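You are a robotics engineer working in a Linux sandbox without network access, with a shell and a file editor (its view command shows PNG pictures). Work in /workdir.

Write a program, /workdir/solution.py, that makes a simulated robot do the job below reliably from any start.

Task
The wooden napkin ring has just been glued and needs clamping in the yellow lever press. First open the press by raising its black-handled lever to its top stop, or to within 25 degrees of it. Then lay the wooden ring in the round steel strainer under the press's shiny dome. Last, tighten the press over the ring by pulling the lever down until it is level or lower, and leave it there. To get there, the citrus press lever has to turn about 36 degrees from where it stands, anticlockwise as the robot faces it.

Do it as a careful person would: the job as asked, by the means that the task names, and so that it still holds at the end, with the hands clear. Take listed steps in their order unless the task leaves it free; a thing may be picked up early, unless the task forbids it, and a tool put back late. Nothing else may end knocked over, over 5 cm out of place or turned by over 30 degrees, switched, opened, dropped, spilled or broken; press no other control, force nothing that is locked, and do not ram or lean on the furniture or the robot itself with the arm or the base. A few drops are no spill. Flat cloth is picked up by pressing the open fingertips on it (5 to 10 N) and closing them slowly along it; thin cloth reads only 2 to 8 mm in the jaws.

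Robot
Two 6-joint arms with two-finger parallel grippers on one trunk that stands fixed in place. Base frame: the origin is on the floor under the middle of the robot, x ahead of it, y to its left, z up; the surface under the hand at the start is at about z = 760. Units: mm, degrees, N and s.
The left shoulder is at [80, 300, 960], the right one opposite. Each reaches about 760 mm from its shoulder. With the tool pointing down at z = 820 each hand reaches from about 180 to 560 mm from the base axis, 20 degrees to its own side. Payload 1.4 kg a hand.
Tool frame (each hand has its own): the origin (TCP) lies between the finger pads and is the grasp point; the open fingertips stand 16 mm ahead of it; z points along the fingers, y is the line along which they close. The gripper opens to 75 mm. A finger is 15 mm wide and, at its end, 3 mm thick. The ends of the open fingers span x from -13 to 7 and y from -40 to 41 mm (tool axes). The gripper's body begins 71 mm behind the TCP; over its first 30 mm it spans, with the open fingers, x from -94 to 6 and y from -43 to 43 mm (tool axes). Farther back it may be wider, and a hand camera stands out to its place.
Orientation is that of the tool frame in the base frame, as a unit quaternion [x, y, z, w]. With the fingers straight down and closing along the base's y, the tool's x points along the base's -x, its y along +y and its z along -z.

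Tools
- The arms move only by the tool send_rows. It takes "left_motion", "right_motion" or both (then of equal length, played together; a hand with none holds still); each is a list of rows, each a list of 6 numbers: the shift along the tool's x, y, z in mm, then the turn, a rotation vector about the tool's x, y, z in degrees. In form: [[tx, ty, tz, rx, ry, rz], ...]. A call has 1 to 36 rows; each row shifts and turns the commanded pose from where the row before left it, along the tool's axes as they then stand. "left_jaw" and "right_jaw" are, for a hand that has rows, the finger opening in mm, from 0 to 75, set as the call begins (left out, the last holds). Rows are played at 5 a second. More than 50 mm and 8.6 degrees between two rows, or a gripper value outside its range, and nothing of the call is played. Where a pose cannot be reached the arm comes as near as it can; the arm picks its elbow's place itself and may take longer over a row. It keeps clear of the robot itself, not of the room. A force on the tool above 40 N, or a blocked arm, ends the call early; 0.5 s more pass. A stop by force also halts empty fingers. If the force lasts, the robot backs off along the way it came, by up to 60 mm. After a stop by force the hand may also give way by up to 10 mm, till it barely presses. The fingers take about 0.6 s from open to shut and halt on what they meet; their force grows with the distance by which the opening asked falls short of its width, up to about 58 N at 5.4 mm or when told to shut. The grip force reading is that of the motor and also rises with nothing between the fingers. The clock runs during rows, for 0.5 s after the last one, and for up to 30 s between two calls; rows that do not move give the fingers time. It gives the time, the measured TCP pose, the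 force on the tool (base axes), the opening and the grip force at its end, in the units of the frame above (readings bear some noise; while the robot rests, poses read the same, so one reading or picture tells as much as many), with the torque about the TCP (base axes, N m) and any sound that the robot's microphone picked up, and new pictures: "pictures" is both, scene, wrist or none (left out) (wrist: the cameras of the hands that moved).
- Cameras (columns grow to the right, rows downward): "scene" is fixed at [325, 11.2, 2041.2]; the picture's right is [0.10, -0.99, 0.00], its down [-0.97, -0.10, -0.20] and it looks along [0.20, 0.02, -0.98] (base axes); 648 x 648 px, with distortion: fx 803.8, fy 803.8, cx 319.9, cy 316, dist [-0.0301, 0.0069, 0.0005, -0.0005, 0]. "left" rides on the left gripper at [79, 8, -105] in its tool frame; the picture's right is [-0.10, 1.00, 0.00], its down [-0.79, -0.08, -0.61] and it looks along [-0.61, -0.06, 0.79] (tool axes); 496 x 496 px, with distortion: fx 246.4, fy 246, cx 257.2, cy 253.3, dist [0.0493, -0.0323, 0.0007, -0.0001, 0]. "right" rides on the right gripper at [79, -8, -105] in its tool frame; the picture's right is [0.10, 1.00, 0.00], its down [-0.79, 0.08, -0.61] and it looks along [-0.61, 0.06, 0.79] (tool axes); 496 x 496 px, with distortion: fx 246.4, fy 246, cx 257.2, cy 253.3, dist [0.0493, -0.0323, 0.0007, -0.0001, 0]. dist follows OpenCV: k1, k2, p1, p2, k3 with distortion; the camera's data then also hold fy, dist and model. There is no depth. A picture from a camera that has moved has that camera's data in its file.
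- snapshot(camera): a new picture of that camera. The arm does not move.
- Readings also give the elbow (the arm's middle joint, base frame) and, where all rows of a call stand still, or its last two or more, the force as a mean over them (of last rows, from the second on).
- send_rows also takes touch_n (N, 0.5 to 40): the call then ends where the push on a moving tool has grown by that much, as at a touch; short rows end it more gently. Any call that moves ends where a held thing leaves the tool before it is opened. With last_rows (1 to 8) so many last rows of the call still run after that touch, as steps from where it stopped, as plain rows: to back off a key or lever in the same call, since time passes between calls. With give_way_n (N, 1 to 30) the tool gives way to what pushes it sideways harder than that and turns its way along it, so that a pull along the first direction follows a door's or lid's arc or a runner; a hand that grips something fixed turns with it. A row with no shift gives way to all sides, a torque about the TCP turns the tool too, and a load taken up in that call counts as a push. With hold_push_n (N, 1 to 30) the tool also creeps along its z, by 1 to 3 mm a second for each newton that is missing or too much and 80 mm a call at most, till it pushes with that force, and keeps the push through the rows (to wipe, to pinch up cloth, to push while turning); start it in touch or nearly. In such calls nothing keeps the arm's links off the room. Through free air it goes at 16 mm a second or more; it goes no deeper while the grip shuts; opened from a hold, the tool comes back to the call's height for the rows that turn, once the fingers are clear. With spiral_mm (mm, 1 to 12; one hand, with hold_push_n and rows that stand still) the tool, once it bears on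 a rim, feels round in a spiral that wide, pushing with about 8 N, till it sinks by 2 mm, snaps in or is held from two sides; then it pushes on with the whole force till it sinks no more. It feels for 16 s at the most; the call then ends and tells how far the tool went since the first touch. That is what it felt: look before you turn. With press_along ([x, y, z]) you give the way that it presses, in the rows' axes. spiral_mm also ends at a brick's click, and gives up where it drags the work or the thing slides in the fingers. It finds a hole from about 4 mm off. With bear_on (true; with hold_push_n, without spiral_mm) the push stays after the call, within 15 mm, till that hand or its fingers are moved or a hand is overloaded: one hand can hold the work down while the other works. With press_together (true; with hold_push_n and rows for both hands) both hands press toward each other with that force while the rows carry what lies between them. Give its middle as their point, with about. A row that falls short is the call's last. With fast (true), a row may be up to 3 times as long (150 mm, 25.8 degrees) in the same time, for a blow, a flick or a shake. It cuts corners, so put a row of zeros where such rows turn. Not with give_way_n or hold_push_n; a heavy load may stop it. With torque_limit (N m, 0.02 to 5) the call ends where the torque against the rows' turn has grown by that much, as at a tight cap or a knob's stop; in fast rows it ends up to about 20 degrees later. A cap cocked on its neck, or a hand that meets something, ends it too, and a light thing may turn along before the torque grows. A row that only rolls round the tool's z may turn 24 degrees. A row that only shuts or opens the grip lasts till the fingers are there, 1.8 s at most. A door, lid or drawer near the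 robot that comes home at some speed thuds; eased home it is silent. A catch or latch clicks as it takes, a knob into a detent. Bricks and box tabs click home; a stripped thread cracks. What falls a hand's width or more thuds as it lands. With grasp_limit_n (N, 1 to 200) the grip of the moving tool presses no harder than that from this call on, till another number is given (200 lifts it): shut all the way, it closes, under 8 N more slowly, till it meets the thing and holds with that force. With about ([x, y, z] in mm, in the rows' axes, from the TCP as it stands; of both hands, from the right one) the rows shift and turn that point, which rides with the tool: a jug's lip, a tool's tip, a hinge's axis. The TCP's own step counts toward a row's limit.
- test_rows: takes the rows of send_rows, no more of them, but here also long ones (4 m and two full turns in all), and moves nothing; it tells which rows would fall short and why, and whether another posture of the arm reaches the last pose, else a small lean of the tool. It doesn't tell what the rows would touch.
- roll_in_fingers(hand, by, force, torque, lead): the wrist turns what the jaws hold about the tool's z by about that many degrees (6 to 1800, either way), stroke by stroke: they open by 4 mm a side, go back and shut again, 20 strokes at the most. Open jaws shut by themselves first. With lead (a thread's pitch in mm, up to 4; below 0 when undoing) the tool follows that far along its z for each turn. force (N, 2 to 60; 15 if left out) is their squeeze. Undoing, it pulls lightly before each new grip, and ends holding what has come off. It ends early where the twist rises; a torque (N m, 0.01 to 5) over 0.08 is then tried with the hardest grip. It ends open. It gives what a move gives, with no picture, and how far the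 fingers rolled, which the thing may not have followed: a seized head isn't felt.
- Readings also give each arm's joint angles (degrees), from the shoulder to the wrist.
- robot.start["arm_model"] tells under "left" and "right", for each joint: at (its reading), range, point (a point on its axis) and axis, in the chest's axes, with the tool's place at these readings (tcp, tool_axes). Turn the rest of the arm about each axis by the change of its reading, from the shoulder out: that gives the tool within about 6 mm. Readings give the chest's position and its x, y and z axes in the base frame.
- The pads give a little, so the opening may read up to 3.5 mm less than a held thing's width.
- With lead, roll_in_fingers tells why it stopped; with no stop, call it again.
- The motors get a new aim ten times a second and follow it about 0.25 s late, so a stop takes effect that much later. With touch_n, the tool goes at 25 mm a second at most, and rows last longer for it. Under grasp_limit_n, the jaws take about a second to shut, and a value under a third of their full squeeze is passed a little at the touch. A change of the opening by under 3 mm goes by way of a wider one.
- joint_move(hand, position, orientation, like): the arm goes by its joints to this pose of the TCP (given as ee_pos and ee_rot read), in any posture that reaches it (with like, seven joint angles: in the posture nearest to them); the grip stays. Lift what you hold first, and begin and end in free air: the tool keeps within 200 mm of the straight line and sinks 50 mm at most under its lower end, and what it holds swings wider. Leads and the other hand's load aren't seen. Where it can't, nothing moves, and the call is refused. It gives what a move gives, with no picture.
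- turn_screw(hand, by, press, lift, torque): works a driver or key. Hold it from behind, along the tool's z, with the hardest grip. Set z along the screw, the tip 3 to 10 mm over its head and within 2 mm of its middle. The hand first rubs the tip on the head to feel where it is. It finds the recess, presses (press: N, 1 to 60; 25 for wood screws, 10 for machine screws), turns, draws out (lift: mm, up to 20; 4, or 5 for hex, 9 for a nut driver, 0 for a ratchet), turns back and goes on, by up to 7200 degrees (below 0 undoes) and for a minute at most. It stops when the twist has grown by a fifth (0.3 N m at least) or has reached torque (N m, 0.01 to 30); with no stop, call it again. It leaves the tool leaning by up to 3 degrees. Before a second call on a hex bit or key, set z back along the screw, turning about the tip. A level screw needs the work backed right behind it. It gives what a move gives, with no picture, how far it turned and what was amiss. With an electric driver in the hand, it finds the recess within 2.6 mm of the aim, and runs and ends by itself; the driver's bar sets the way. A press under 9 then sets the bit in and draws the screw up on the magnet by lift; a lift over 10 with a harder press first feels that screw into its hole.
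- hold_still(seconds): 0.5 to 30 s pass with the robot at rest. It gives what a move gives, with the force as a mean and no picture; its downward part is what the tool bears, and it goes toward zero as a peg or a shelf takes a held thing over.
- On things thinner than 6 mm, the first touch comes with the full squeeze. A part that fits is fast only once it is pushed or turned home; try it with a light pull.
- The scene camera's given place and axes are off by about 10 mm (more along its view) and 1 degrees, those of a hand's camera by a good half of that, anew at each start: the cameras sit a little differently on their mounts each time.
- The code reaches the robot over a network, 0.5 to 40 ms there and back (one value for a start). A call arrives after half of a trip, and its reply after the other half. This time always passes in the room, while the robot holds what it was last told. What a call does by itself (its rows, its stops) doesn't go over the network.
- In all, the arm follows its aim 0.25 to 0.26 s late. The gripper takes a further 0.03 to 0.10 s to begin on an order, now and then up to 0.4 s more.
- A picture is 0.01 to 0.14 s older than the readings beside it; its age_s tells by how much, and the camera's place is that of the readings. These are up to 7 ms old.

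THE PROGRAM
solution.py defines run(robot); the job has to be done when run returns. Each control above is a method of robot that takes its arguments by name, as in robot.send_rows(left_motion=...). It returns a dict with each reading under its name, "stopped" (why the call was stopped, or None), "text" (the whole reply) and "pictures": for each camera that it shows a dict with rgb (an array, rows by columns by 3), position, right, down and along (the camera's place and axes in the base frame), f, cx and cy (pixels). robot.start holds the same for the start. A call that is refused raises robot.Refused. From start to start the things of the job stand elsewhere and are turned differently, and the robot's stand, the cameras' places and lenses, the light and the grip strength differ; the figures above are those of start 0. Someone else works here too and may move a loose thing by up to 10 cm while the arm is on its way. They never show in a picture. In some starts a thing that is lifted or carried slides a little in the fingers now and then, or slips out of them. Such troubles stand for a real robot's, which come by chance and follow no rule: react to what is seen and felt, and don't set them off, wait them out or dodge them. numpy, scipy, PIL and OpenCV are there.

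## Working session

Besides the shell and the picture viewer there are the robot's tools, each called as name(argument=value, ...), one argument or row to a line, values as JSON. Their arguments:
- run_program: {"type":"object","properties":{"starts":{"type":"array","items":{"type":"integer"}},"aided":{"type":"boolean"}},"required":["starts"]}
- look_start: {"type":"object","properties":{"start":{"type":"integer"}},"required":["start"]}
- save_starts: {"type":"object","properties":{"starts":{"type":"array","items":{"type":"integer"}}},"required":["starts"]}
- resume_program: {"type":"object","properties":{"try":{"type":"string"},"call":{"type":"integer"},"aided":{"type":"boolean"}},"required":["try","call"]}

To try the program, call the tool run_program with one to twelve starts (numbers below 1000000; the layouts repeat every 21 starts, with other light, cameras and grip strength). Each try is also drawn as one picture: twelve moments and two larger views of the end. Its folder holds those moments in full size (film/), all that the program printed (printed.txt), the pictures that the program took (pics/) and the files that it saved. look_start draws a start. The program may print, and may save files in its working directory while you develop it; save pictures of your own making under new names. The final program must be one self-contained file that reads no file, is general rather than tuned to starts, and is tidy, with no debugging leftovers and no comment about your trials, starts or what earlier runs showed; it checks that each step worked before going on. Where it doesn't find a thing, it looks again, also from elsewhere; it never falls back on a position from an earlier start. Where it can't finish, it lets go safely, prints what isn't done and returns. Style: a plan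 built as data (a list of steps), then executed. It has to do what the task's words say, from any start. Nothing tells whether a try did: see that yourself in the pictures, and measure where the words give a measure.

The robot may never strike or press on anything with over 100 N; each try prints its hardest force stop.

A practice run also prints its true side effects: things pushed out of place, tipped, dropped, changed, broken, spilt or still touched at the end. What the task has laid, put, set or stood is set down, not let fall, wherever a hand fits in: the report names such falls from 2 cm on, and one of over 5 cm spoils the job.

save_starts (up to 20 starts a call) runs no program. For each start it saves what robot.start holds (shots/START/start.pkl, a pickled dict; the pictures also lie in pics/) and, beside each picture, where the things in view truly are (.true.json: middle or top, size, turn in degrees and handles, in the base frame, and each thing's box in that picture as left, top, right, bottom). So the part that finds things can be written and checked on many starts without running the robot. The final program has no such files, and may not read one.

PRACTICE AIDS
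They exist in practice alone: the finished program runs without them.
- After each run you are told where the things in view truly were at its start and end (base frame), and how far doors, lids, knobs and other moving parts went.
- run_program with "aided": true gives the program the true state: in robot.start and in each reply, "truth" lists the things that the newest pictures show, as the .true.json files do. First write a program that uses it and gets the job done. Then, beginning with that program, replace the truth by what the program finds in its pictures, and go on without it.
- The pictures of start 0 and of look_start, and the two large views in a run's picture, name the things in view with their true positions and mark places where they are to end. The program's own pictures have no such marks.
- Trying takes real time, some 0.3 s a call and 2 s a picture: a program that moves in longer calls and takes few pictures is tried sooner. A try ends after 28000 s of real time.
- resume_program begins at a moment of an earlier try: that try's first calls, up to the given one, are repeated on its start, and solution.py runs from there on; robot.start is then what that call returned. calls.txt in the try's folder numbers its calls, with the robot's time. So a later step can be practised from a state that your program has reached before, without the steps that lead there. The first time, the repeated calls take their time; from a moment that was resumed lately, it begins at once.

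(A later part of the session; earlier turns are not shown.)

```bash
cd /workdir/dev && cat p6_job.py
```

```text
# ---------------------------------------------------------------- the job

SURVEYS = [(190, 380, 45), (190, 440, 50), (190, 500, 54), (150, 420, 52)]  # distance, height and pitch to view the press
HANDLE_DEPTH = 6.0      # how far behind the TCP the handle lies in the fingers
CLAMPED = -2.0          # the lever's angle above level where the dome meets the ring
PICK_PITCH = 40.0       # as shallow as the camera under the hand allows on the bench
LAY_PITCH = 14.0        # shallow enough for the back of the fingers to stay clear of the dome
PICK_GAP = 68.0         # the opening with which the fingers go round the ring
RELEASE_GAP = 54.0      # the opening that frees the ring and still fits in the strainer


def heading(yaw):
    return turn(yaw * Z) @ X


class Job:
    """What is known of the press and the ring, and the actions and checks that the plan is made of."""

    def __init__(self, robot):
        self.robot = robot
        self.hands = [Hand(robot, "right"), Hand(robot, "left")]
        self.hand = self.hands[0]
        self.press = self.lever = self.picked_at = None
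        self.scene_view = None
        self.holds_tried = collections.Counter()
        self.firmness = 0

    # ---- getting about

    def use(self, hand):
        if hand is not self.hand:
            self.hand.move(self.hand.home)
            self.hand = hand

    def obstacles(self):
        return placed(self.press, press_parts(self.lever))

    def travel(self, tool, **options):
        """Takes the working hand to a pose: straight, or drawn back toward the robot where the press is near."""
        hand = self.hand
        needed = min(40, clearance([hand.tool, tool], OPEN, self.obstacles())) - 5
        for drawn in (0, 50, 100):
            way = [hand.tool, *(shifted(end, -drawn * X) for end in (hand.tool, tool) if drawn), tool]
            poses = [between(first, last, 25) for first, last in zip(way, way[1:])]
            if clearance(sum(poses, []), OPEN, self.obstacles()) > needed:
                break
        hand.move(*way[1:], **options)

    def back_off(self):
        """Draws the working hand away from whatever it is at; an empty hand opens first."""
        hand = self.hand
        if hand.ring is None:
            hand.grip(max(hand.gap, RELEASE_GAP))
        if self.press is not None and clearance([hand.tool], hand.gap, self.obstacles()) < 60 or hand.tool[2, 3] < 900:
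            lifted = shifted(hand.tool, (28 if hand.ring is not None else 4) * Z)
            hand.try_move(lifted, lifted @ pose(-90 * Z), step=12)
        hand.command = hand.reading if hand.lag > 18 else hand.command
        hand.try_move(hand.home, jaw=None if hand.ring is not None else OPEN)

    def start_afresh(self):
        self.back_off()
        self.find_press()

    def give_up(self):
        """Puts a held ring back where it was taken, and leaves both hands open and clear."""
        self.back_off()
        hand = self.hand
        if hand.ring is not None:
            above = shifted(self.picked_at, 60 * Z)
            hand.try_move(above)
            hand.try_move(self.picked_at, step=8, touch_n=10)
            hand.grip(OPEN)
            hand.ring = None
            hand.try_move(above, hand.home)

    # ---- seeing

    def scene(self):
        return Camera(self.robot.snapshot(camera="scene")["pictures"]["scene"])

    def press_seen_from(self, tool, lever, shown=range(ROD)):
        """The press in the axes of the working hand's camera, with cues on the parts to be shown."""
        parts = [(corners, cue if part in shown else None) for part, (corners, cue) in enumerate(press_parts(lever))]
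        return placed(inverse(tool @ self.hand.mount) @ self.press, parts) + self.hand.in_own_view()

    def sight_press(self):
        """Fits the press in the hand's picture. That tells where the hand truly is, and the lever's angle."""
        hand = self.hand
        camera, tool, sight = hand.look(), hand.tool, hand.view[:3, 2]
        spread = [8, 8, 8, 2, 2, 2] if hand.has_seen_press else [18, 18, 12, 4, 4, 4]
        fits = []
        for depth, roll in itertools.product((0, -18, 18), (0, -4, 4)):
            fits.append(Fit(camera, lambda values: self.press_seen_from(nudged(tool, values), self.lever, range(DOME)),
                            np.zeros(6), spread, np.r_[depth * sight, roll * sight], span=50 if fits else 25))
            if fits[-1].support() > 0.85:
                break
        standing = max(fits, key=Fit.support)
        if standing.support() < 0.6 or standing.support(FOOT) < 0.5:
            return False
        lever = best_lever(camera, lambda lever: self.press_seen_from(nudged(tool, standing.values), lever),
                           np.arange(-12, TOP_STOP + 3, 1.5))
        fit = Fit(camera, lambda values: self.press_seen_from(nudged(tool, values), values[6]),
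                  np.r_[np.zeros(6), lever], spread + [3], np.r_[standing.values, lever], reaches=(4, 3, 2, 2))
        hand.correct(nudged(tool, fit.values))
        hand.has_seen_press, self.lever = True, fit.values[6]
        return True

    def sight_handle(self):
        """Fits the lever's handle in the hand's picture from close by, and corrects the hand's place by it."""
        hand = self.hand
        camera, tool = hand.look(), hand.tool
        fit = max((Fit(camera, lambda values: self.press_seen_from(nudged(tool, values), self.lever, [HANDLE]),
                       np.zeros(6), [8, 8, 8, 1.5, 1.5, 1.5], np.r_[tool[:3, :3] @ (along, 0, depth), 0, 0, 0], span=45)
                   for along, depth in itertools.product((0, -12, 12), (0, -15, 15))), key=Fit.support)
        if fit.support() > 0.6:
            hand.correct(nudged(tool, fit.values))
        return fit.support() > 0.6

    def viewpoints(self):
        """Poses from which the working hand sees the whole press, those that show most of it first."""
        middle, found = apply(self.press, (0, -55, 0)), []
        for swing, (distance, height, pitch) in itertools.product((0, 12, -12, 24, -24), SURVEYS):
            yaw = bearing(middle - self.hand.shoulder) + swing
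            tool = pose(middle - distance * heading(yaw) + height * Z, pointing(yaw, pitch))
            if self.hand.ease([tool]) > 3 and clearance([tool], OPEN, self.obstacles()) > 60:
                shown = np.bincount(Outline(self.hand.lens, self.press_seen_from(tool, self.lever)).solid, minlength=ROD)
                found.append((shown.sum() + 3 * (shown[HANDLE] + shown[HEAD]) - abs(swing), tool))
        return [tool for _, tool in sorted(found, key=lambda view: -view[0])]

    def survey(self):
        """Looks at the whole press with the working hand, from further places if need be."""
        for tool in self.viewpoints()[:3]:
            self.travel(tool)
            if self.sight_press():
                return
            self.hand.forget()
        raise Trouble("the press is not where it was seen")

    def sight_ring(self, expected=None):
        """The ring on the bench as the working hand sees it, or None. Its height corrects the hand's."""
        hand = self.hand
        camera = hand.look()
        ring = ring_on_bench(camera, hand.view, self.press, self.lever, hand.in_own_view(), expected)
        if ring is None:
            return None
        rests_at = floor_under(ring[:3, 3], self.press) + (RING_HALF_HEIGHT if lies_flat(ring) else RING_RADIUS)
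        rise = (rests_at - ring[2, 3]) * Z
        hand.correct(shifted(hand.tool, rise))
        return shifted(ring, rise)

    def find_ring(self):
        """Looks for the ring from above with the hands out of the way, then with each hand's camera."""
        self.hand.move(self.hand.home, jaw=OPEN)
        for _ in range(2):
            ring = ring_on_bench(self.scene(), self.scene_view, self.press, self.lever)
            if ring is not None:
                return ring
        for hand in self.hands:
            self.use(hand)
            for yaw in (0, 35, -25):
                yaw *= -hand.outward
                hand.move(pose((*(hand.shoulder + 250 * heading(yaw))[:2], BENCH_Z + 240), pointing(yaw, 65)))
                ring = self.sight_ring()
                if ring is not None:
                    return ring
        raise Trouble("the ring is nowhere to be seen")

    def sight_held_ring(self):
        """Updates how the ring sits in the fingers, and raises Trouble if it is gone."""
        hand = self.hand
        camera = hand.look()
        if hand.ring is None:
            raise Trouble("the ring slipped out of the fingers")
        fit = max((fit_ring(camera, hand.mount, nudged(hand.ring, (0, 0, 0, 0, tilt, 0)), [5, 1.5, 5, 1, 8, 1],
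                            hand.in_own_view(fingers=False), span=20) for tilt in (0, -15, 15)), key=Fit.support)
        if fit.support() > 0.55:
            hand.ring = fit.ring

    # ---- the press

    def park_hands(self):
        for hand in self.hands:
            hand.move(shifted(hand.tool, (-30, 0, 40)), hand.home, jaw=OPEN)

    def hands_are_parked(self):
        return all(np.linalg.norm((hand.tool - hand.home)[:3, 3]) < 40 for hand in self.hands)

    def find_press(self):
        for _ in range(3):
            camera = self.scene()
            found = press_from_above(camera)
            if found:
                (self.press, self.lever), self.scene_view = found, camera.pose
                for hand in self.hands:
                    hand.forget()
                return

    def press_is_found(self):
        return self.press is not None

    # ---- the lever

    def at_handle(self, lever, yaw, rise, radius, out=0):
        """The tool's pose with the handle between its fingers, which point toward yaw and, near the top, upward;
        or that pose drawn out square to the handle."""
        along = self.press[:3, :3] @ turn((90 - lever) * X) @ Z
        fingers = pointing(bearing(self.press[:3, 0]) + yaw, -rise * np.sin(np.radians(lever)))[:, 2]
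        closing = unit(np.cross(along, fingers))
        place = apply(self.press, PIVOT) + radius * along + HANDLE_DEPTH * fingers - out * np.cross(closing, along)
        return pose(place, np.column_stack([np.cross(closing, fingers), closing, fingers]))

    def choose_lever_hold(self, goal):
        """The hand, and its hold on the handle, that follow the lever to the goal with most ease and room."""
        stages = [(self.lever, 90), (self.lever, 30), *((lever, 0) for lever in np.linspace(self.lever, goal, 5)), (goal, 90)]
        parts = [placed(self.press, press_parts(lever)[:HANDLE] + press_parts(lever)[ROD:]) for lever, _ in stages]
        choices = []
        for hand, yaw, rise, radius in itertools.product(self.hands, (0, 12, 22, 30), (0, 15, 23, 30), (180, 190, 200)):
            hold = (-hand.outward * yaw, rise, radius)
            way = [self.at_handle(lever, *hold, out) for lever, out in stages]
            ease = hand.ease(way)
            room = min(clearance([tool], OPEN, solids) for tool, solids in zip(way, parts)) if ease >= 0 else 0
            if room > 10:
                merit = 20 * np.tanh(ease / 12) + 20 * np.tanh((room - 10) / 12) - 0.05 * (yaw + rise)
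                choices.append((merit + (hand is self.hand) - 4 * self.holds_tried[hand, yaw], hand, hold))
        if not choices:
            raise Trouble("the lever is out of reach")
        return max(choices, key=lambda choice: choice[0])[1:]

    def take_handle(self, hold):
        """Closes the working hand on the lever's handle."""
        hand, there = self.hand, self.at_handle(self.lever, *hold)
        self.holds_tried[hand, abs(hold[0])] += 1
        self.travel(self.at_handle(self.lever, *hold, 90), jaw=OPEN)
        if not self.sight_handle():
            raise Trouble("the lever's handle is not where it was seen")
        hand.move(self.at_handle(self.lever, *hold, 50), step=15)
        if hand.try_move(there, step=10, touch_n=20) or hand.lag > 15:
            raise Trouble("the hand met something on its way to the handle")
        hand.grip(0, force=12)
        if abs(hand.gap - HANDLE_WIDTH) > 6 or hand.lag > 25:
            raise Trouble("the fingers missed the lever's handle")
        hand.correct(there)
        self.holds_tried.clear()

    def lever_in_hand(self):
        """The lever's angle as told by the place of the hand that holds it."""
        _, across, up = apply(inverse(self.press) @ self.hand.tool, -HANDLE_DEPTH * Z) - PIVOT
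        return np.degrees(np.arctan2(up, -across))

    def swing_lever(self, stop, lean):
        """Turns the lever to a stop. The soft arm trails its command; at the stop it comes to trail
        lean degrees more than on the way, and that ends the swing."""
        sense, surveyed = np.sign(lean), []
        while True:
            hand, hold = self.choose_lever_hold(stop + 4 * sense)
            self.use(hand)
            if hand in surveyed:
                break
            self.survey()
            surveyed.append(hand)
        self.take_handle(hold)
        sent, trail, free_trail = self.lever, 0, 4
        while sense * (self.lever - stop) < 0.6 * abs(lean) and trail < min(free_trail + abs(lean), 25):
            left = sense * (stop - self.lever)
            levers = sent + sense * np.linspace(0, np.clip(left - 6, 2, 15), 6)
            stopped = hand.try_move(*(self.at_handle(lever, *hold) for lever in levers[1 if left > 10 else -1:]), step=12)
            sent, self.lever = levers[-1], self.lever_in_hand()
            trail = sense * (sent - self.lever)
            free_trail = trail if sense * (stop - self.lever) > 5 else min(free_trail, trail)
            if stopped:
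                break
        hand.try_move(hand.tool, step=8)
        hand.grip(OPEN)
        hand.move(self.at_handle(self.lever, *hold, 90), step=20)

    def raise_lever(self):
        self.swing_lever(TOP_STOP, 1.5 + self.firmness)

    def lever_is_up(self):
        self.survey()
        return self.lever > TOP_STOP - (3 if self.firmness < 2 else 10)

    def lower_lever(self):
        self.swing_lever(CLAMPED, -7 - 2 * self.firmness)

    def lever_is_down(self):
        self.survey()
        return self.lever <= 0

    # ---- the ring

    def ways_to_ring(self, ring):
        """For each direction worth trying: the poses to look from and to close in from, and then the pose
        to grip a flat ring at, or the two between which the fingertips tip over a ring on its side."""
        middle = ring[:3, 3]
        outward = ring[:3, 2] * np.sign(ring[:3, 2] @ (middle - self.press[:3, 3]))
        for yaw in bearing(self.press[:3, 0]) + np.array([35, 45, 25, 55, 10, 70, 0, 85, -15, -30]):
            ahead = heading(yaw)
            looking = pose(middle - 75 * ahead + 110 * Z, pointing(yaw, 55))
            if lies_flat(ring):
                grip = pose(middle - 4 * ahead + 11 * Z, pointing(yaw, PICK_PITCH))
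                yield looking, shifted(grip, 35 * Z - 40 * ahead), grip
                continue
            at_top = pose(middle + 11 * Z, pointing(yaw, 55)) @ pose(-16 * Z)
            for push in (outward, -outward):
                if floor_under(middle + 60 * push, self.press) == BENCH_Z:
                    start = shifted(at_top, -38 * push)
                    yield looking, shifted(start, 40 * Z), start, shifted(at_top, 22 * push)

    def choose_way_to_ring(self, ring):
        choices, gap = [], PICK_GAP if lies_flat(ring) else 0
        for hand in self.hands:
            for rank, way in enumerate(self.ways_to_ring(ring)):
                room = min(clearance(way[:1], OPEN, self.obstacles()), clearance(way[1:], gap, self.obstacles()))
                if room > 2 and hand.ease(way) >= 0:
                    choices.append((min(room, 18) - 0.3 * rank, hand, way))
            if choices:
                return max(choices, key=lambda choice: choice[0])[1:]
        raise Trouble("no hand can get at the ring")

    def pick_ring(self):
        """Closes in on the ring, looking from afar and from near, and follows it if it has been moved."""
        if self.hand.ring is not None:
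            return
        ring = self.find_ring()
        hand, _ = self.choose_way_to_ring(ring)
        self.use(hand)
        if not hand.has_seen_press:
            self.survey()
        near = False
        for _ in range(10):
            chosen, way = self.choose_way_to_ring(ring)
            if chosen is not hand:
                break
            hand.move(way[1] if near else way[0], jaw=OPEN)
            before, ring = ring, self.sight_ring(ring[:3, 3])
            if ring is None:
                break
            if np.linalg.norm(ring[:3, 3] - before[:3, 3]) > 20 or lies_flat(ring) != lies_flat(before):
                hand.move(way[0])
                near = False
            elif not lies_flat(ring):
                self.tip_ring_flat(ring)
            elif near:
                return self.close_on_ring(ring, way)
            else:
                near = True
        raise Trouble("the ring is not where it was seen")

    def tip_ring_flat(self, ring):
        hand, (looking, above, start, end) = self.choose_way_to_ring(ring)
        hand.grip(0)
        hand.move(looking, above)
        stopped = hand.creep(start, rounds=2, touch_n=22) or hand.creep(end, step=5, rounds=1, touch_n=22)
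        if stopped:
            raise Trouble(f"the hand was stopped at the ring: {stopped}")
        hand.move(shifted(end, 40 * Z))

    def close_on_ring(self, ring, planned):
        hand = self.hand
        grip = min((way[2] for way in self.ways_to_ring(ring)),
                   key=lambda tool: np.linalg.norm(tool[:3, :3] - planned[2][:3, :3]))
        stopped = (hand.creep(shifted(grip, 10 * Z), rounds=2, jaw=PICK_GAP, touch_n=22)
                   or hand.creep(grip, step=5, rounds=2, touch_n=22))
        if stopped:
            raise Trouble(f"the hand was stopped at the ring: {stopped}")
        hand.grip(0)
        if abs(hand.gap - 2 * RING_RADIUS) > 5:
            raise Trouble("the fingers missed the ring")
        self.picked_at, hand.ring = hand.tool, inverse(hand.tool) @ ring
        hand.ring[1, 3] = 0
        hand.move(shifted(hand.tool, 40 * Z), step=12)

    def ring_is_held(self):
        if self.hand.ring is not None:
            self.sight_held_ring()
        return self.hand.ring is not None

    def laying_pose(self, yaw, pitch, short):
        """The tool's pose with the held ring's lowest edge on the strainer's floor, so that the ring,
        let go, settles flat this far short of the middle."""
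        axes = pointing(yaw, pitch)
        ring = pose(rotation=axes) @ self.hand.ring
        axis = ring[:3, 2] * np.sign(ring[2, 2])
        cos, sin = axis[2], np.hypot(*axis[:2])
        settles = -axis * (1, 1, 0) * (RING_HALF_HEIGHT + RING_RADIUS * sin / (1 + cos))
        middle = (apply(self.press, STRAINER) - short * heading(yaw) - settles
                  + (RING_HALF_HEIGHT * cos + RING_RADIUS * sin) * Z)
        tool = pose(middle - ring[:3, 3], axes)
        undersides = apply(tool, [(7, RING_RADIUS, z) for z in range(-60, 17, 2)]) - apply(self.press, STRAINER * (1, 1, 0))
        over_rim = np.hypot(*undersides[:, :2].T) > RIM_RADIUS - 5
        return shifted(tool, max(0, RIM_Z + 1 - undersides[over_rim, 2].min()) * Z)

    def way_into_strainer(self, yaw):
        """The poses outside the strainer, over it and down in it, far enough from the dome."""
        for short, pitch in itertools.product((6, 10, 14), (LAY_PITCH, LAY_PITCH - 5)):
            down = self.laying_pose(yaw, pitch, short)
            over = shifted(down, 30 * Z - 7 * heading(yaw))
            way = [shifted(over, -75 * heading(yaw)), over, down]
            if clearance(way, RELEASE_GAP, self.obstacles()[COLUMN:]) > 8:
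                return way
        return None

    def lay_ring(self):
        hand = self.hand
        for yaw in bearing(self.press[:3, 0]) + np.array([60, 50, 40, 25, 10, 0, -15, -30]):
            way = self.way_into_strainer(yaw)
            beside = apply(self.press, STRAINER) - 150 * heading(yaw)
            looking = pose(beside + 95 * Z, pointing(yaw, 32))
            if way and hand.ease([looking, *way]) >= 0:
                break
        else:
            raise Trouble("there is no way into the strainer")
        low = pose((*beside[:2], hand.tool[2, 3]), pointing(yaw, PICK_PITCH + 5))
        around = shifted(hand.tool, -40 * self.press[:3, 1])
        direct = clearance(between(hand.tool, low, 20), hand.gap, self.obstacles()) > 10
        hand.move(*([] if direct else [around]), low, looking, step=25)
        self.sight_held_ring()
        if not self.sight_press():
            self.survey()
        hand.move(way[0], step=20)
        self.sight_held_ring()
        way = self.way_into_strainer(yaw)
        if not way:
            raise Trouble("the ring sits badly in the fingers")
        stopped = hand.creep(way[0], rounds=1) or hand.creep(way[1], step=10, rounds=2, touch_n=22)
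        if stopped:
            raise Trouble(f"the hand was stopped on the way into the strainer: {stopped}")
        self.sight_held_ring()
        down = (self.way_into_strainer(yaw) or way)[2]
        hand.creep(shifted(down, -2 * Z), step=5, touch_n=22)
        if hand.ring is not None and np.linalg.norm((hand.tool - down)[:3, 3]) > 10:
            raise Trouble("the ring did not get down to the strainer's floor")
        hand.grip(RELEASE_GAP)
        hand.ring = None
        hand.move(shifted(hand.tool, 12 * Z - 10 * heading(yaw)), way[0], step=8)
        hand.move(looking, jaw=OPEN)

    def ring_is_in(self):
        if self.hand.ring is not None:
            return False
        self.survey()
        return ring_in_strainer(self.hand.look(), self.hand.view, self.press) > 0.15

    def clear_hands(self):
        self.hand.move(self.hand.home, jaw=OPEN)


# ---------------------------------------------------------------- the plan

Step = collections.namedtuple("Step", "name action check tries back")

PLAN = [
    Step("move the hands out of the way", Job.park_hands, Job.hands_are_parked, tries=2, back=0),
    Step("find the press", Job.find_press, Job.press_is_found, tries=4, back=0),
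    Step("raise the lever to its top stop", Job.raise_lever, Job.lever_is_up, tries=4, back=0),
    Step("pick up the ring", Job.pick_ring, Job.ring_is_held, tries=6, back=0),
    Step("lay the ring in the strainer", Job.lay_ring, Job.ring_is_in, tries=6, back=1),
    Step("pull the lever down to level or lower", Job.lower_lever, Job.lever_is_down, tries=3, back=0),
    Step("move the hands clear", Job.clear_hands, Job.hands_are_parked, tries=2, back=0),
]


def achieves(job, step, action):
    """Does the action and tells whether the step's check holds after it."""
    try:
        action(job)
        if step.check(job):
            return True
        print(f"not yet: {step.name}")
    except (Trouble, job.robot.Refused) as trouble:
        print(f"trouble with '{step.name}': {trouble}")
    return False


def run(robot):
    job, failures, index = Job(robot), collections.Counter(), 0
    while index < len(PLAN):
        step = PLAN[index]
        job.firmness = failures[step]
        if achieves(job, step, step.action) or achieves(job, step, Job.start_afresh):
            print(f"done: {step.name}")
            index += 1
            continue
        failures[step] += 1
        if failures[step] >= step.tries:
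            print("not done: " + "; ".join(left.name for left in PLAN[index:]))
            job.give_up()
            return
        index -= step.back
```

```bash
cd /workdir/dev && cat p1_geometry.py p2_shapes.py p5_hand.py
```

```text
"""Clamp a wooden napkin ring in a lever press: open the press, lay the ring in, pull the lever down.

Lengths are mm, angles degrees, and poses 4 x 4 matrices.
"""
import collections
import itertools

import cv2
import numpy as np
from scipy.spatial import ConvexHull
from scipy.spatial.transform import Rotation

X, Y, Z = np.eye(3)
BENCH_Z = 760.0


# ---------------------------------------------------------------- poses

def unit(vector):
    return np.asarray(vector, float) / np.linalg.norm(vector)


def turn(vector):
    """Rotation matrix of a rotation vector in degrees."""
    return cv2.Rodrigues(np.radians(np.asarray(vector, float)))[0]


def turn_vector(rotation):
    return np.degrees(Rotation.from_matrix(rotation).as_rotvec())


def pose(position=(0, 0, 0), rotation=np.eye(3)):
    matrix = np.eye(4)
    matrix[:3, :3], matrix[:3, 3] = rotation, position
    return matrix


def inverse(frame):
    return pose(-frame[:3, :3].T @ frame[:3, 3], frame[:3, :3].T)


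def apply(frame, points):
    return np.asarray(points, float) @ frame[:3, :3].T + frame[:3, 3]


def shifted(frame, shift):
    return pose(shift) @ frame


def nudged(frame, change):
    """The frame moved by change[:3] and turned about its own origin by change[3:6]."""
    return pose(frame[:3, 3] + change[:3], turn(change[3:6]) @ frame[:3, :3])


def pointing(yaw, pitch):
    """Tool axes with the fingers toward yaw, pitch below level, closing horizontally."""
    return turn(yaw * Z) @ turn((90 + pitch) * Y)


def bearing(vector):
    return np.degrees(np.arctan2(vector[1], vector[0]))


# ---------------------------------------------------------------- shapes (convex, as corner points)

def block(centre, half, rounding=0.0):
    signs = np.array([(i, j, k) for i in (-1, 1) for j in (-1, 1) for k in (-1, 1)])
    octant = [unit(np.array([i, j, k])) for i in (0, 1) for j in (0, 1) for k in (0, 1) if i + j + k]
    corner = np.array(half) - rounding + rounding * np.array(octant if rounding else octant[:1])
    return (signs[:, None] * corner).reshape(-1, 3) + centre


def lathed(centre, profile, sides=24):
    """A solid of revolution round the vertical through centre, from (radius, height) pairs."""
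    angles = np.linspace(0, 2 * np.pi, sides, endpoint=False)
    circle = np.column_stack([np.cos(angles), np.sin(angles), np.zeros(sides)])
    return np.vstack([radius * circle + (*centre, height) for radius, height in profile])


# The press, in its own frame: the origin is under the middle of its foot, the lever points to -y.
STRAINER = np.array([0.0, -35.0, 146.0])    # middle of the strainer's floor
RIM_RADIUS, RIM_Z = 53.5, 165.0
FOOT_HALF = np.array([85.0, 110.0, 9.0])
PIVOT = np.array([40.0, 75.0, 360.0])
HANDLE_WIDTH = 26.0
TOP_STOP = 85.3                             # the lever's angle above level at its top stop
DOME_TRAVEL = 1.1                           # mm for each degree of the lever
FOOT, HEAD, BRACKET, BOWL, COLUMN, DOME, DOME_ARM, COLLAR, HANDLE, ROD = range(10)
STANDING_PARTS = [
    (block((0, 0, 9), FOOT_HALF, 7.5), "warm"),
    (block((0, 75, 358), (26.5, 24.6, 27), 11), "warm"),
    (block((0, 52, 135), (17.4, 37, 6.6), 2), "warm"),
    (lathed(STRAINER[:2], [(RIM_RADIUS, RIM_Z), (51, 138), (4, 110)]), "steel"),
    (lathed((0, 75), [(13, 18), (13, 340)], 12), None)]
SLIDING_PARTS = [
    (lathed(STRAINER[:2], [(46, 270), (45, 279), (40, 289), (29, 299), (14, 305)]), "steel"),
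    (block((0, 20, 309), (14.2, 55, 7.6), 2), "warm"),
    (lathed((0, 75), [(20, 286), (20, 324)], 16), "warm")]
TURNING_PARTS = [
    (lathed((0, 0), [(12.5, 146), (12.5, 236)], 16), "dark"),
    (lathed((0, 0), [(7, 0), (7, 140)], 8), None)]

RING_RADIUS, RING_HALF_HEIGHT = 22.0, 14.0
RING = lathed((0, 0), [(RING_RADIUS, -RING_HALF_HEIGHT), (RING_RADIUS, RING_HALF_HEIGHT)], 32)

# A finger in tool axes, with its inner face at y = 0, and the rest of the hand.
FINGERTIP = np.array([(5.5, 0, 16), (5.5, 2.5, 16), (-4.5, 0, 16), (-4.5, 2.5, 16),
                      (5.5, 0, -20), (5.5, 9.2, -20), (-36, 0, -20)])
FINGER = np.array([(7, 0, 16), (7, 3, 16), (-4, 0, 16), (7, 0, -20), (7, 10, -20), (-45, 0, -31), (-45, 12, -31),
                   (7, 0, -62), (7, 27, -62), (-94, 0, -51), (-94, 12, -51), (-94, 0, -66), (-94, 25, -66)])
PALM = block((-44, 0, -80), (50, 50, 24))
WRIST = np.vstack([block((-44, 0, -170), (42, 42, 40)), block((84, 0, -114), (14, 20, 14))])


def press_parts(lever):
    """The press's solids, each with the cue that shows its outline, for the lever at this angle."""
    sunk = DOME_TRAVEL * (TOP_STOP - lever) * Z
    swung = pose(PIVOT, turn((90 - lever) * X))
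    return (STANDING_PARTS + [(corners - sunk, cue) for corners, cue in SLIDING_PARTS]
            + [(apply(swung, corners), cue) for corners, cue in TURNING_PARTS])


def both_fingers(shape, gap):
    return [(shape + gap / 2 * Y) * (1, side, 1) for side in (1, -1)]


def placed(frame, solids):
    return [(apply(frame, corners), cue) for corners, cue in solids]


def clearance(tool_poses, gap, solids):
    """The least distance between the hand, at any of these poses, and the solids."""
    fingers = both_fingers(FINGER, gap)
    points = np.vstack([PALM, WRIST] + [(finger[:, None] + finger).reshape(-1, 3) / 2 for finger in fingers])
    points = np.vstack([apply(tool, points) for tool in tool_poses])
    faces = [ConvexHull(corners).equations for corners, _ in solids]
    return min((points @ face[:, :3].T + face[:, 3]).max(axis=1).min() for face in faces)


# ---------------------------------------------------------------- arms and hands

OPEN = 75.0


class Trouble(Exception):
    """A step did not go as it should; it may be tried again."""


class Arm:
    """An arm's kinematics, to tell beforehand whether a way is within easy reach."""

    TURNING = [0, 1, 3, 4, 5, 6]
    MARGINS = np.array([(8, 8), (8, 8), (22, 5), (6, 6), (8, 8), (6, 6)])

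    def __init__(self, start, side):
        model, chest = start["arm_model"][side], np.array(start["chest position"])
        self.rest, limits, points, self.axes = (np.array(model[key], float)[self.TURNING]
                                                for key in ("at", "range", "point", "axis"))
        self.low, self.high = limits[:, 0] + self.MARGINS[:, 0], limits[:, 1] - self.MARGINS[:, 1]
        self.points = points + chest
        self.tool = pose(model["tcp"] + chest, Rotation.from_matrix(np.transpose(model["tool_axes"])).as_matrix())

    def _solve(self, target, joints):
        for _ in range(40):
            frame, points, axes = np.eye(4), [], []
            for point, axis, angle in zip(self.points, self.axes, joints - self.rest):
                points.append(apply(frame, point))
                axes.append(frame[:3, :3] @ axis)
                frame = frame @ pose(point, turn(angle * axis)) @ pose(-point)
            tool = frame @ self.tool
            miss = np.r_[target[:3, 3] - tool[:3, 3], 200 * np.radians(turn_vector(target[:3, :3] @ tool[:3, :3].T))]
            if np.linalg.norm(miss) < 1:
                return joints
            slopes = np.hstack([np.cross(axes, tool[:3, 3] - np.array(points)), 200 * np.array(axes)])
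            step = np.degrees(np.linalg.solve(slopes @ slopes.T + 100 * np.eye(6), slopes @ miss))
            joints = np.clip(joints + step * min(1, 20 / np.abs(step).max()), self.low, self.high)
        return None

    def ease(self, way):
        """How many degrees the joints keep from their limits along these poses; below 0 if out of reach."""
        joints, least = self.rest, np.inf
        for target in way:
            joints = self._solve(target, joints)
            if joints is None:
                return -1.0
            least = min(least, (joints - self.low).min(), (self.high - joints).min())
        return least


def between(start, end, step, turn_step=7.0):
    """Evenly spaced poses from start (left out) to end."""
    shift, spin = end[:3, 3] - start[:3, 3], turn_vector(end[:3, :3] @ start[:3, :3].T)
    count = int(np.ceil(max(np.linalg.norm(shift) / step, np.linalg.norm(spin) / turn_step, 1)))
    return [nudged(start, np.r_[shift, spin] * k / count) for k in range(1, count + 1)]


class Hand:
    """One hand. Its poses are true ones: the readings, corrected by what its camera has seen."""

    def __init__(self, robot, side):
        self.robot, self.side, self.outward = robot, side, 1 if side == "left" else -1
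        self.arm = Arm(robot.start, side)
        self.shoulder = self.arm.points[0]
        self.ring = None    # the held ring's pose in the tool's axes
        self._take(robot.start)
        self.command = self.reading
        self.forget()
        self.lens = Camera(robot.start["pictures"][side])
        self.mount = inverse(self.reading) @ self.lens.pose
        self.mount_support = 0.0
        self.home = pose((250, 420 * self.outward, 1020), pointing(10 * self.outward, 50))
        self.calibrate(self.lens)

    def _take(self, reply):
        self.reading = pose(reply[f"{self.side}_ee_pos"], Rotation.from_quat(reply[f"{self.side}_ee_rot"]).as_matrix())
        self.gap = reply[f"{self.side}_finger_gap"]
        if self.gap < RING_RADIUS:
            self.ring = None

    @property
    def tool(self):
        return shifted(self.reading, self.offset) @ pose(rotation=self.skew)

    @property
    def view(self):
        return self.tool @ self.mount

    def correct(self, tool):
        """Takes this pose as where the tool truly is now."""
        self.offset, self.skew = tool[:3, 3] - self.reading[:3, 3], self.reading[:3, :3].T @ tool[:3, :3]

    def forget(self):
        self.offset, self.skew, self.has_seen_press = np.zeros(3), np.eye(3), False

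    def as_read(self, tool):
        return shifted(tool, -self.offset) @ pose(rotation=self.skew.T)

    def ease(self, way):
        return self.arm.ease([self.as_read(tool) for tool in way])

    @property
    def lag(self):
        """How far the hand is from where it was sent, a degree counting as 3 mm."""
        miss = inverse(self.command) @ self.reading
        return max(np.linalg.norm(miss[:3, 3]), 3 * np.linalg.norm(turn_vector(miss[:3, :3])))

    def _play(self, commands, jaw=None, **options):
        """Sends the commanded poses as rows. Returns why the move was stopped, or None."""
        if jaw is not None:
            options[f"{self.side}_jaw"] = float(min(jaw, OPEN))
        for first in range(0, len(commands), 36):
            rows = []
            for command in commands[first:first + 36]:
                change = inverse(self.command) @ command
                rows.append(np.r_[change[:3, 3], turn_vector(change[:3, :3])].round(4).tolist())
                self.command = command
            reply = self.robot.send_rows(**{f"{self.side}_motion": rows}, **options)
            self._take(reply)
            if reply["stopped"]:
                self.command = self.reading
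                return reply["stopped"]
        return None

    def try_move(self, *way, step=30.0, **options):
        """A move that may end against something. Returns why it was stopped, or None."""
        commands = [self.command]
        for tool in way:
            commands += between(commands[-1], self.as_read(tool), step)
        return self._play(commands[1:], **options)

    def move(self, *way, **options):
        """A move through free air."""
        for _ in range(2):
            stopped = self.try_move(*way, **options)
            if stopped:
                raise Trouble(f"the {self.side} hand was stopped: {stopped}")
            if self.lag < 18:
                return
            self.command, way = self.reading, way[-1:]
        raise Trouble(f"the {self.side} hand fell short")

    def creep(self, target, step=8.0, rounds=3, **options):
        """Moves by what is still missing, again and again, so that the joints' sag and friction are made up."""
        for _ in range(rounds):
            shift = target[:3, 3] - self.tool[:3, 3]
            spin = turn_vector(target[:3, :3] @ self.tool[:3, :3].T)
            if np.linalg.norm(shift) < 1.5 and np.linalg.norm(spin) < 1.5:
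                break
            stopped = self._play(between(self.command, nudged(self.command, np.r_[shift, spin]), step), **options)
            if stopped:
                return stopped
        return None

    def grip(self, jaw, force=25):
        self._play([self.command] * 3, jaw, grasp_limit_n=force)

    def look(self):
        self._play([self.command])
        camera = Camera(self.robot.snapshot(camera=self.side)["pictures"][self.side])
        if self.mount_support < 0.9 and self.gap > OPEN - 2:
            self.calibrate(camera)
        return camera

    def calibrate(self, camera):
        """Finds how the camera sits on the hand from the open fingertips in its picture."""
        solids = [(tip, "dark") for tip in both_fingers(FINGERTIP, self.gap)] + [(block((-30, 0, -36), (36, 70, 19)), None)]

        def model(values):
            return placed(inverse(nudged(self.mount, values)), solids)

        fit = max((Fit(camera, model, np.zeros(6), [6, 6, 6, 0.6, 0.6, 0.6], np.r_[depth * self.mount[:3, 2], 0, 0, 0],
                       span=30, blur=2.5, reaches=(6, 4, 3, 2, 2)) for depth in (-10, -5, 0, 5, 10)), key=Fit.support)
        if fit.support() > max(self.mount_support, 0.7):
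            self.mount, self.mount_support = nudged(self.mount, fit.values), fit.support()

    def in_own_view(self, fingers=True):
        """The parts of the hand, and what it holds, that hide things from its camera."""
        solids = [block((-44, 0, -87), (51, 65, 24))] + (both_fingers(FINGER, self.gap) if fingers else [])
        if fingers and self.ring is not None:
            solids.append(apply(self.ring, 1.15 * RING))
        return placed(inverse(self.mount), [(corners, None) for corners in solids])
```

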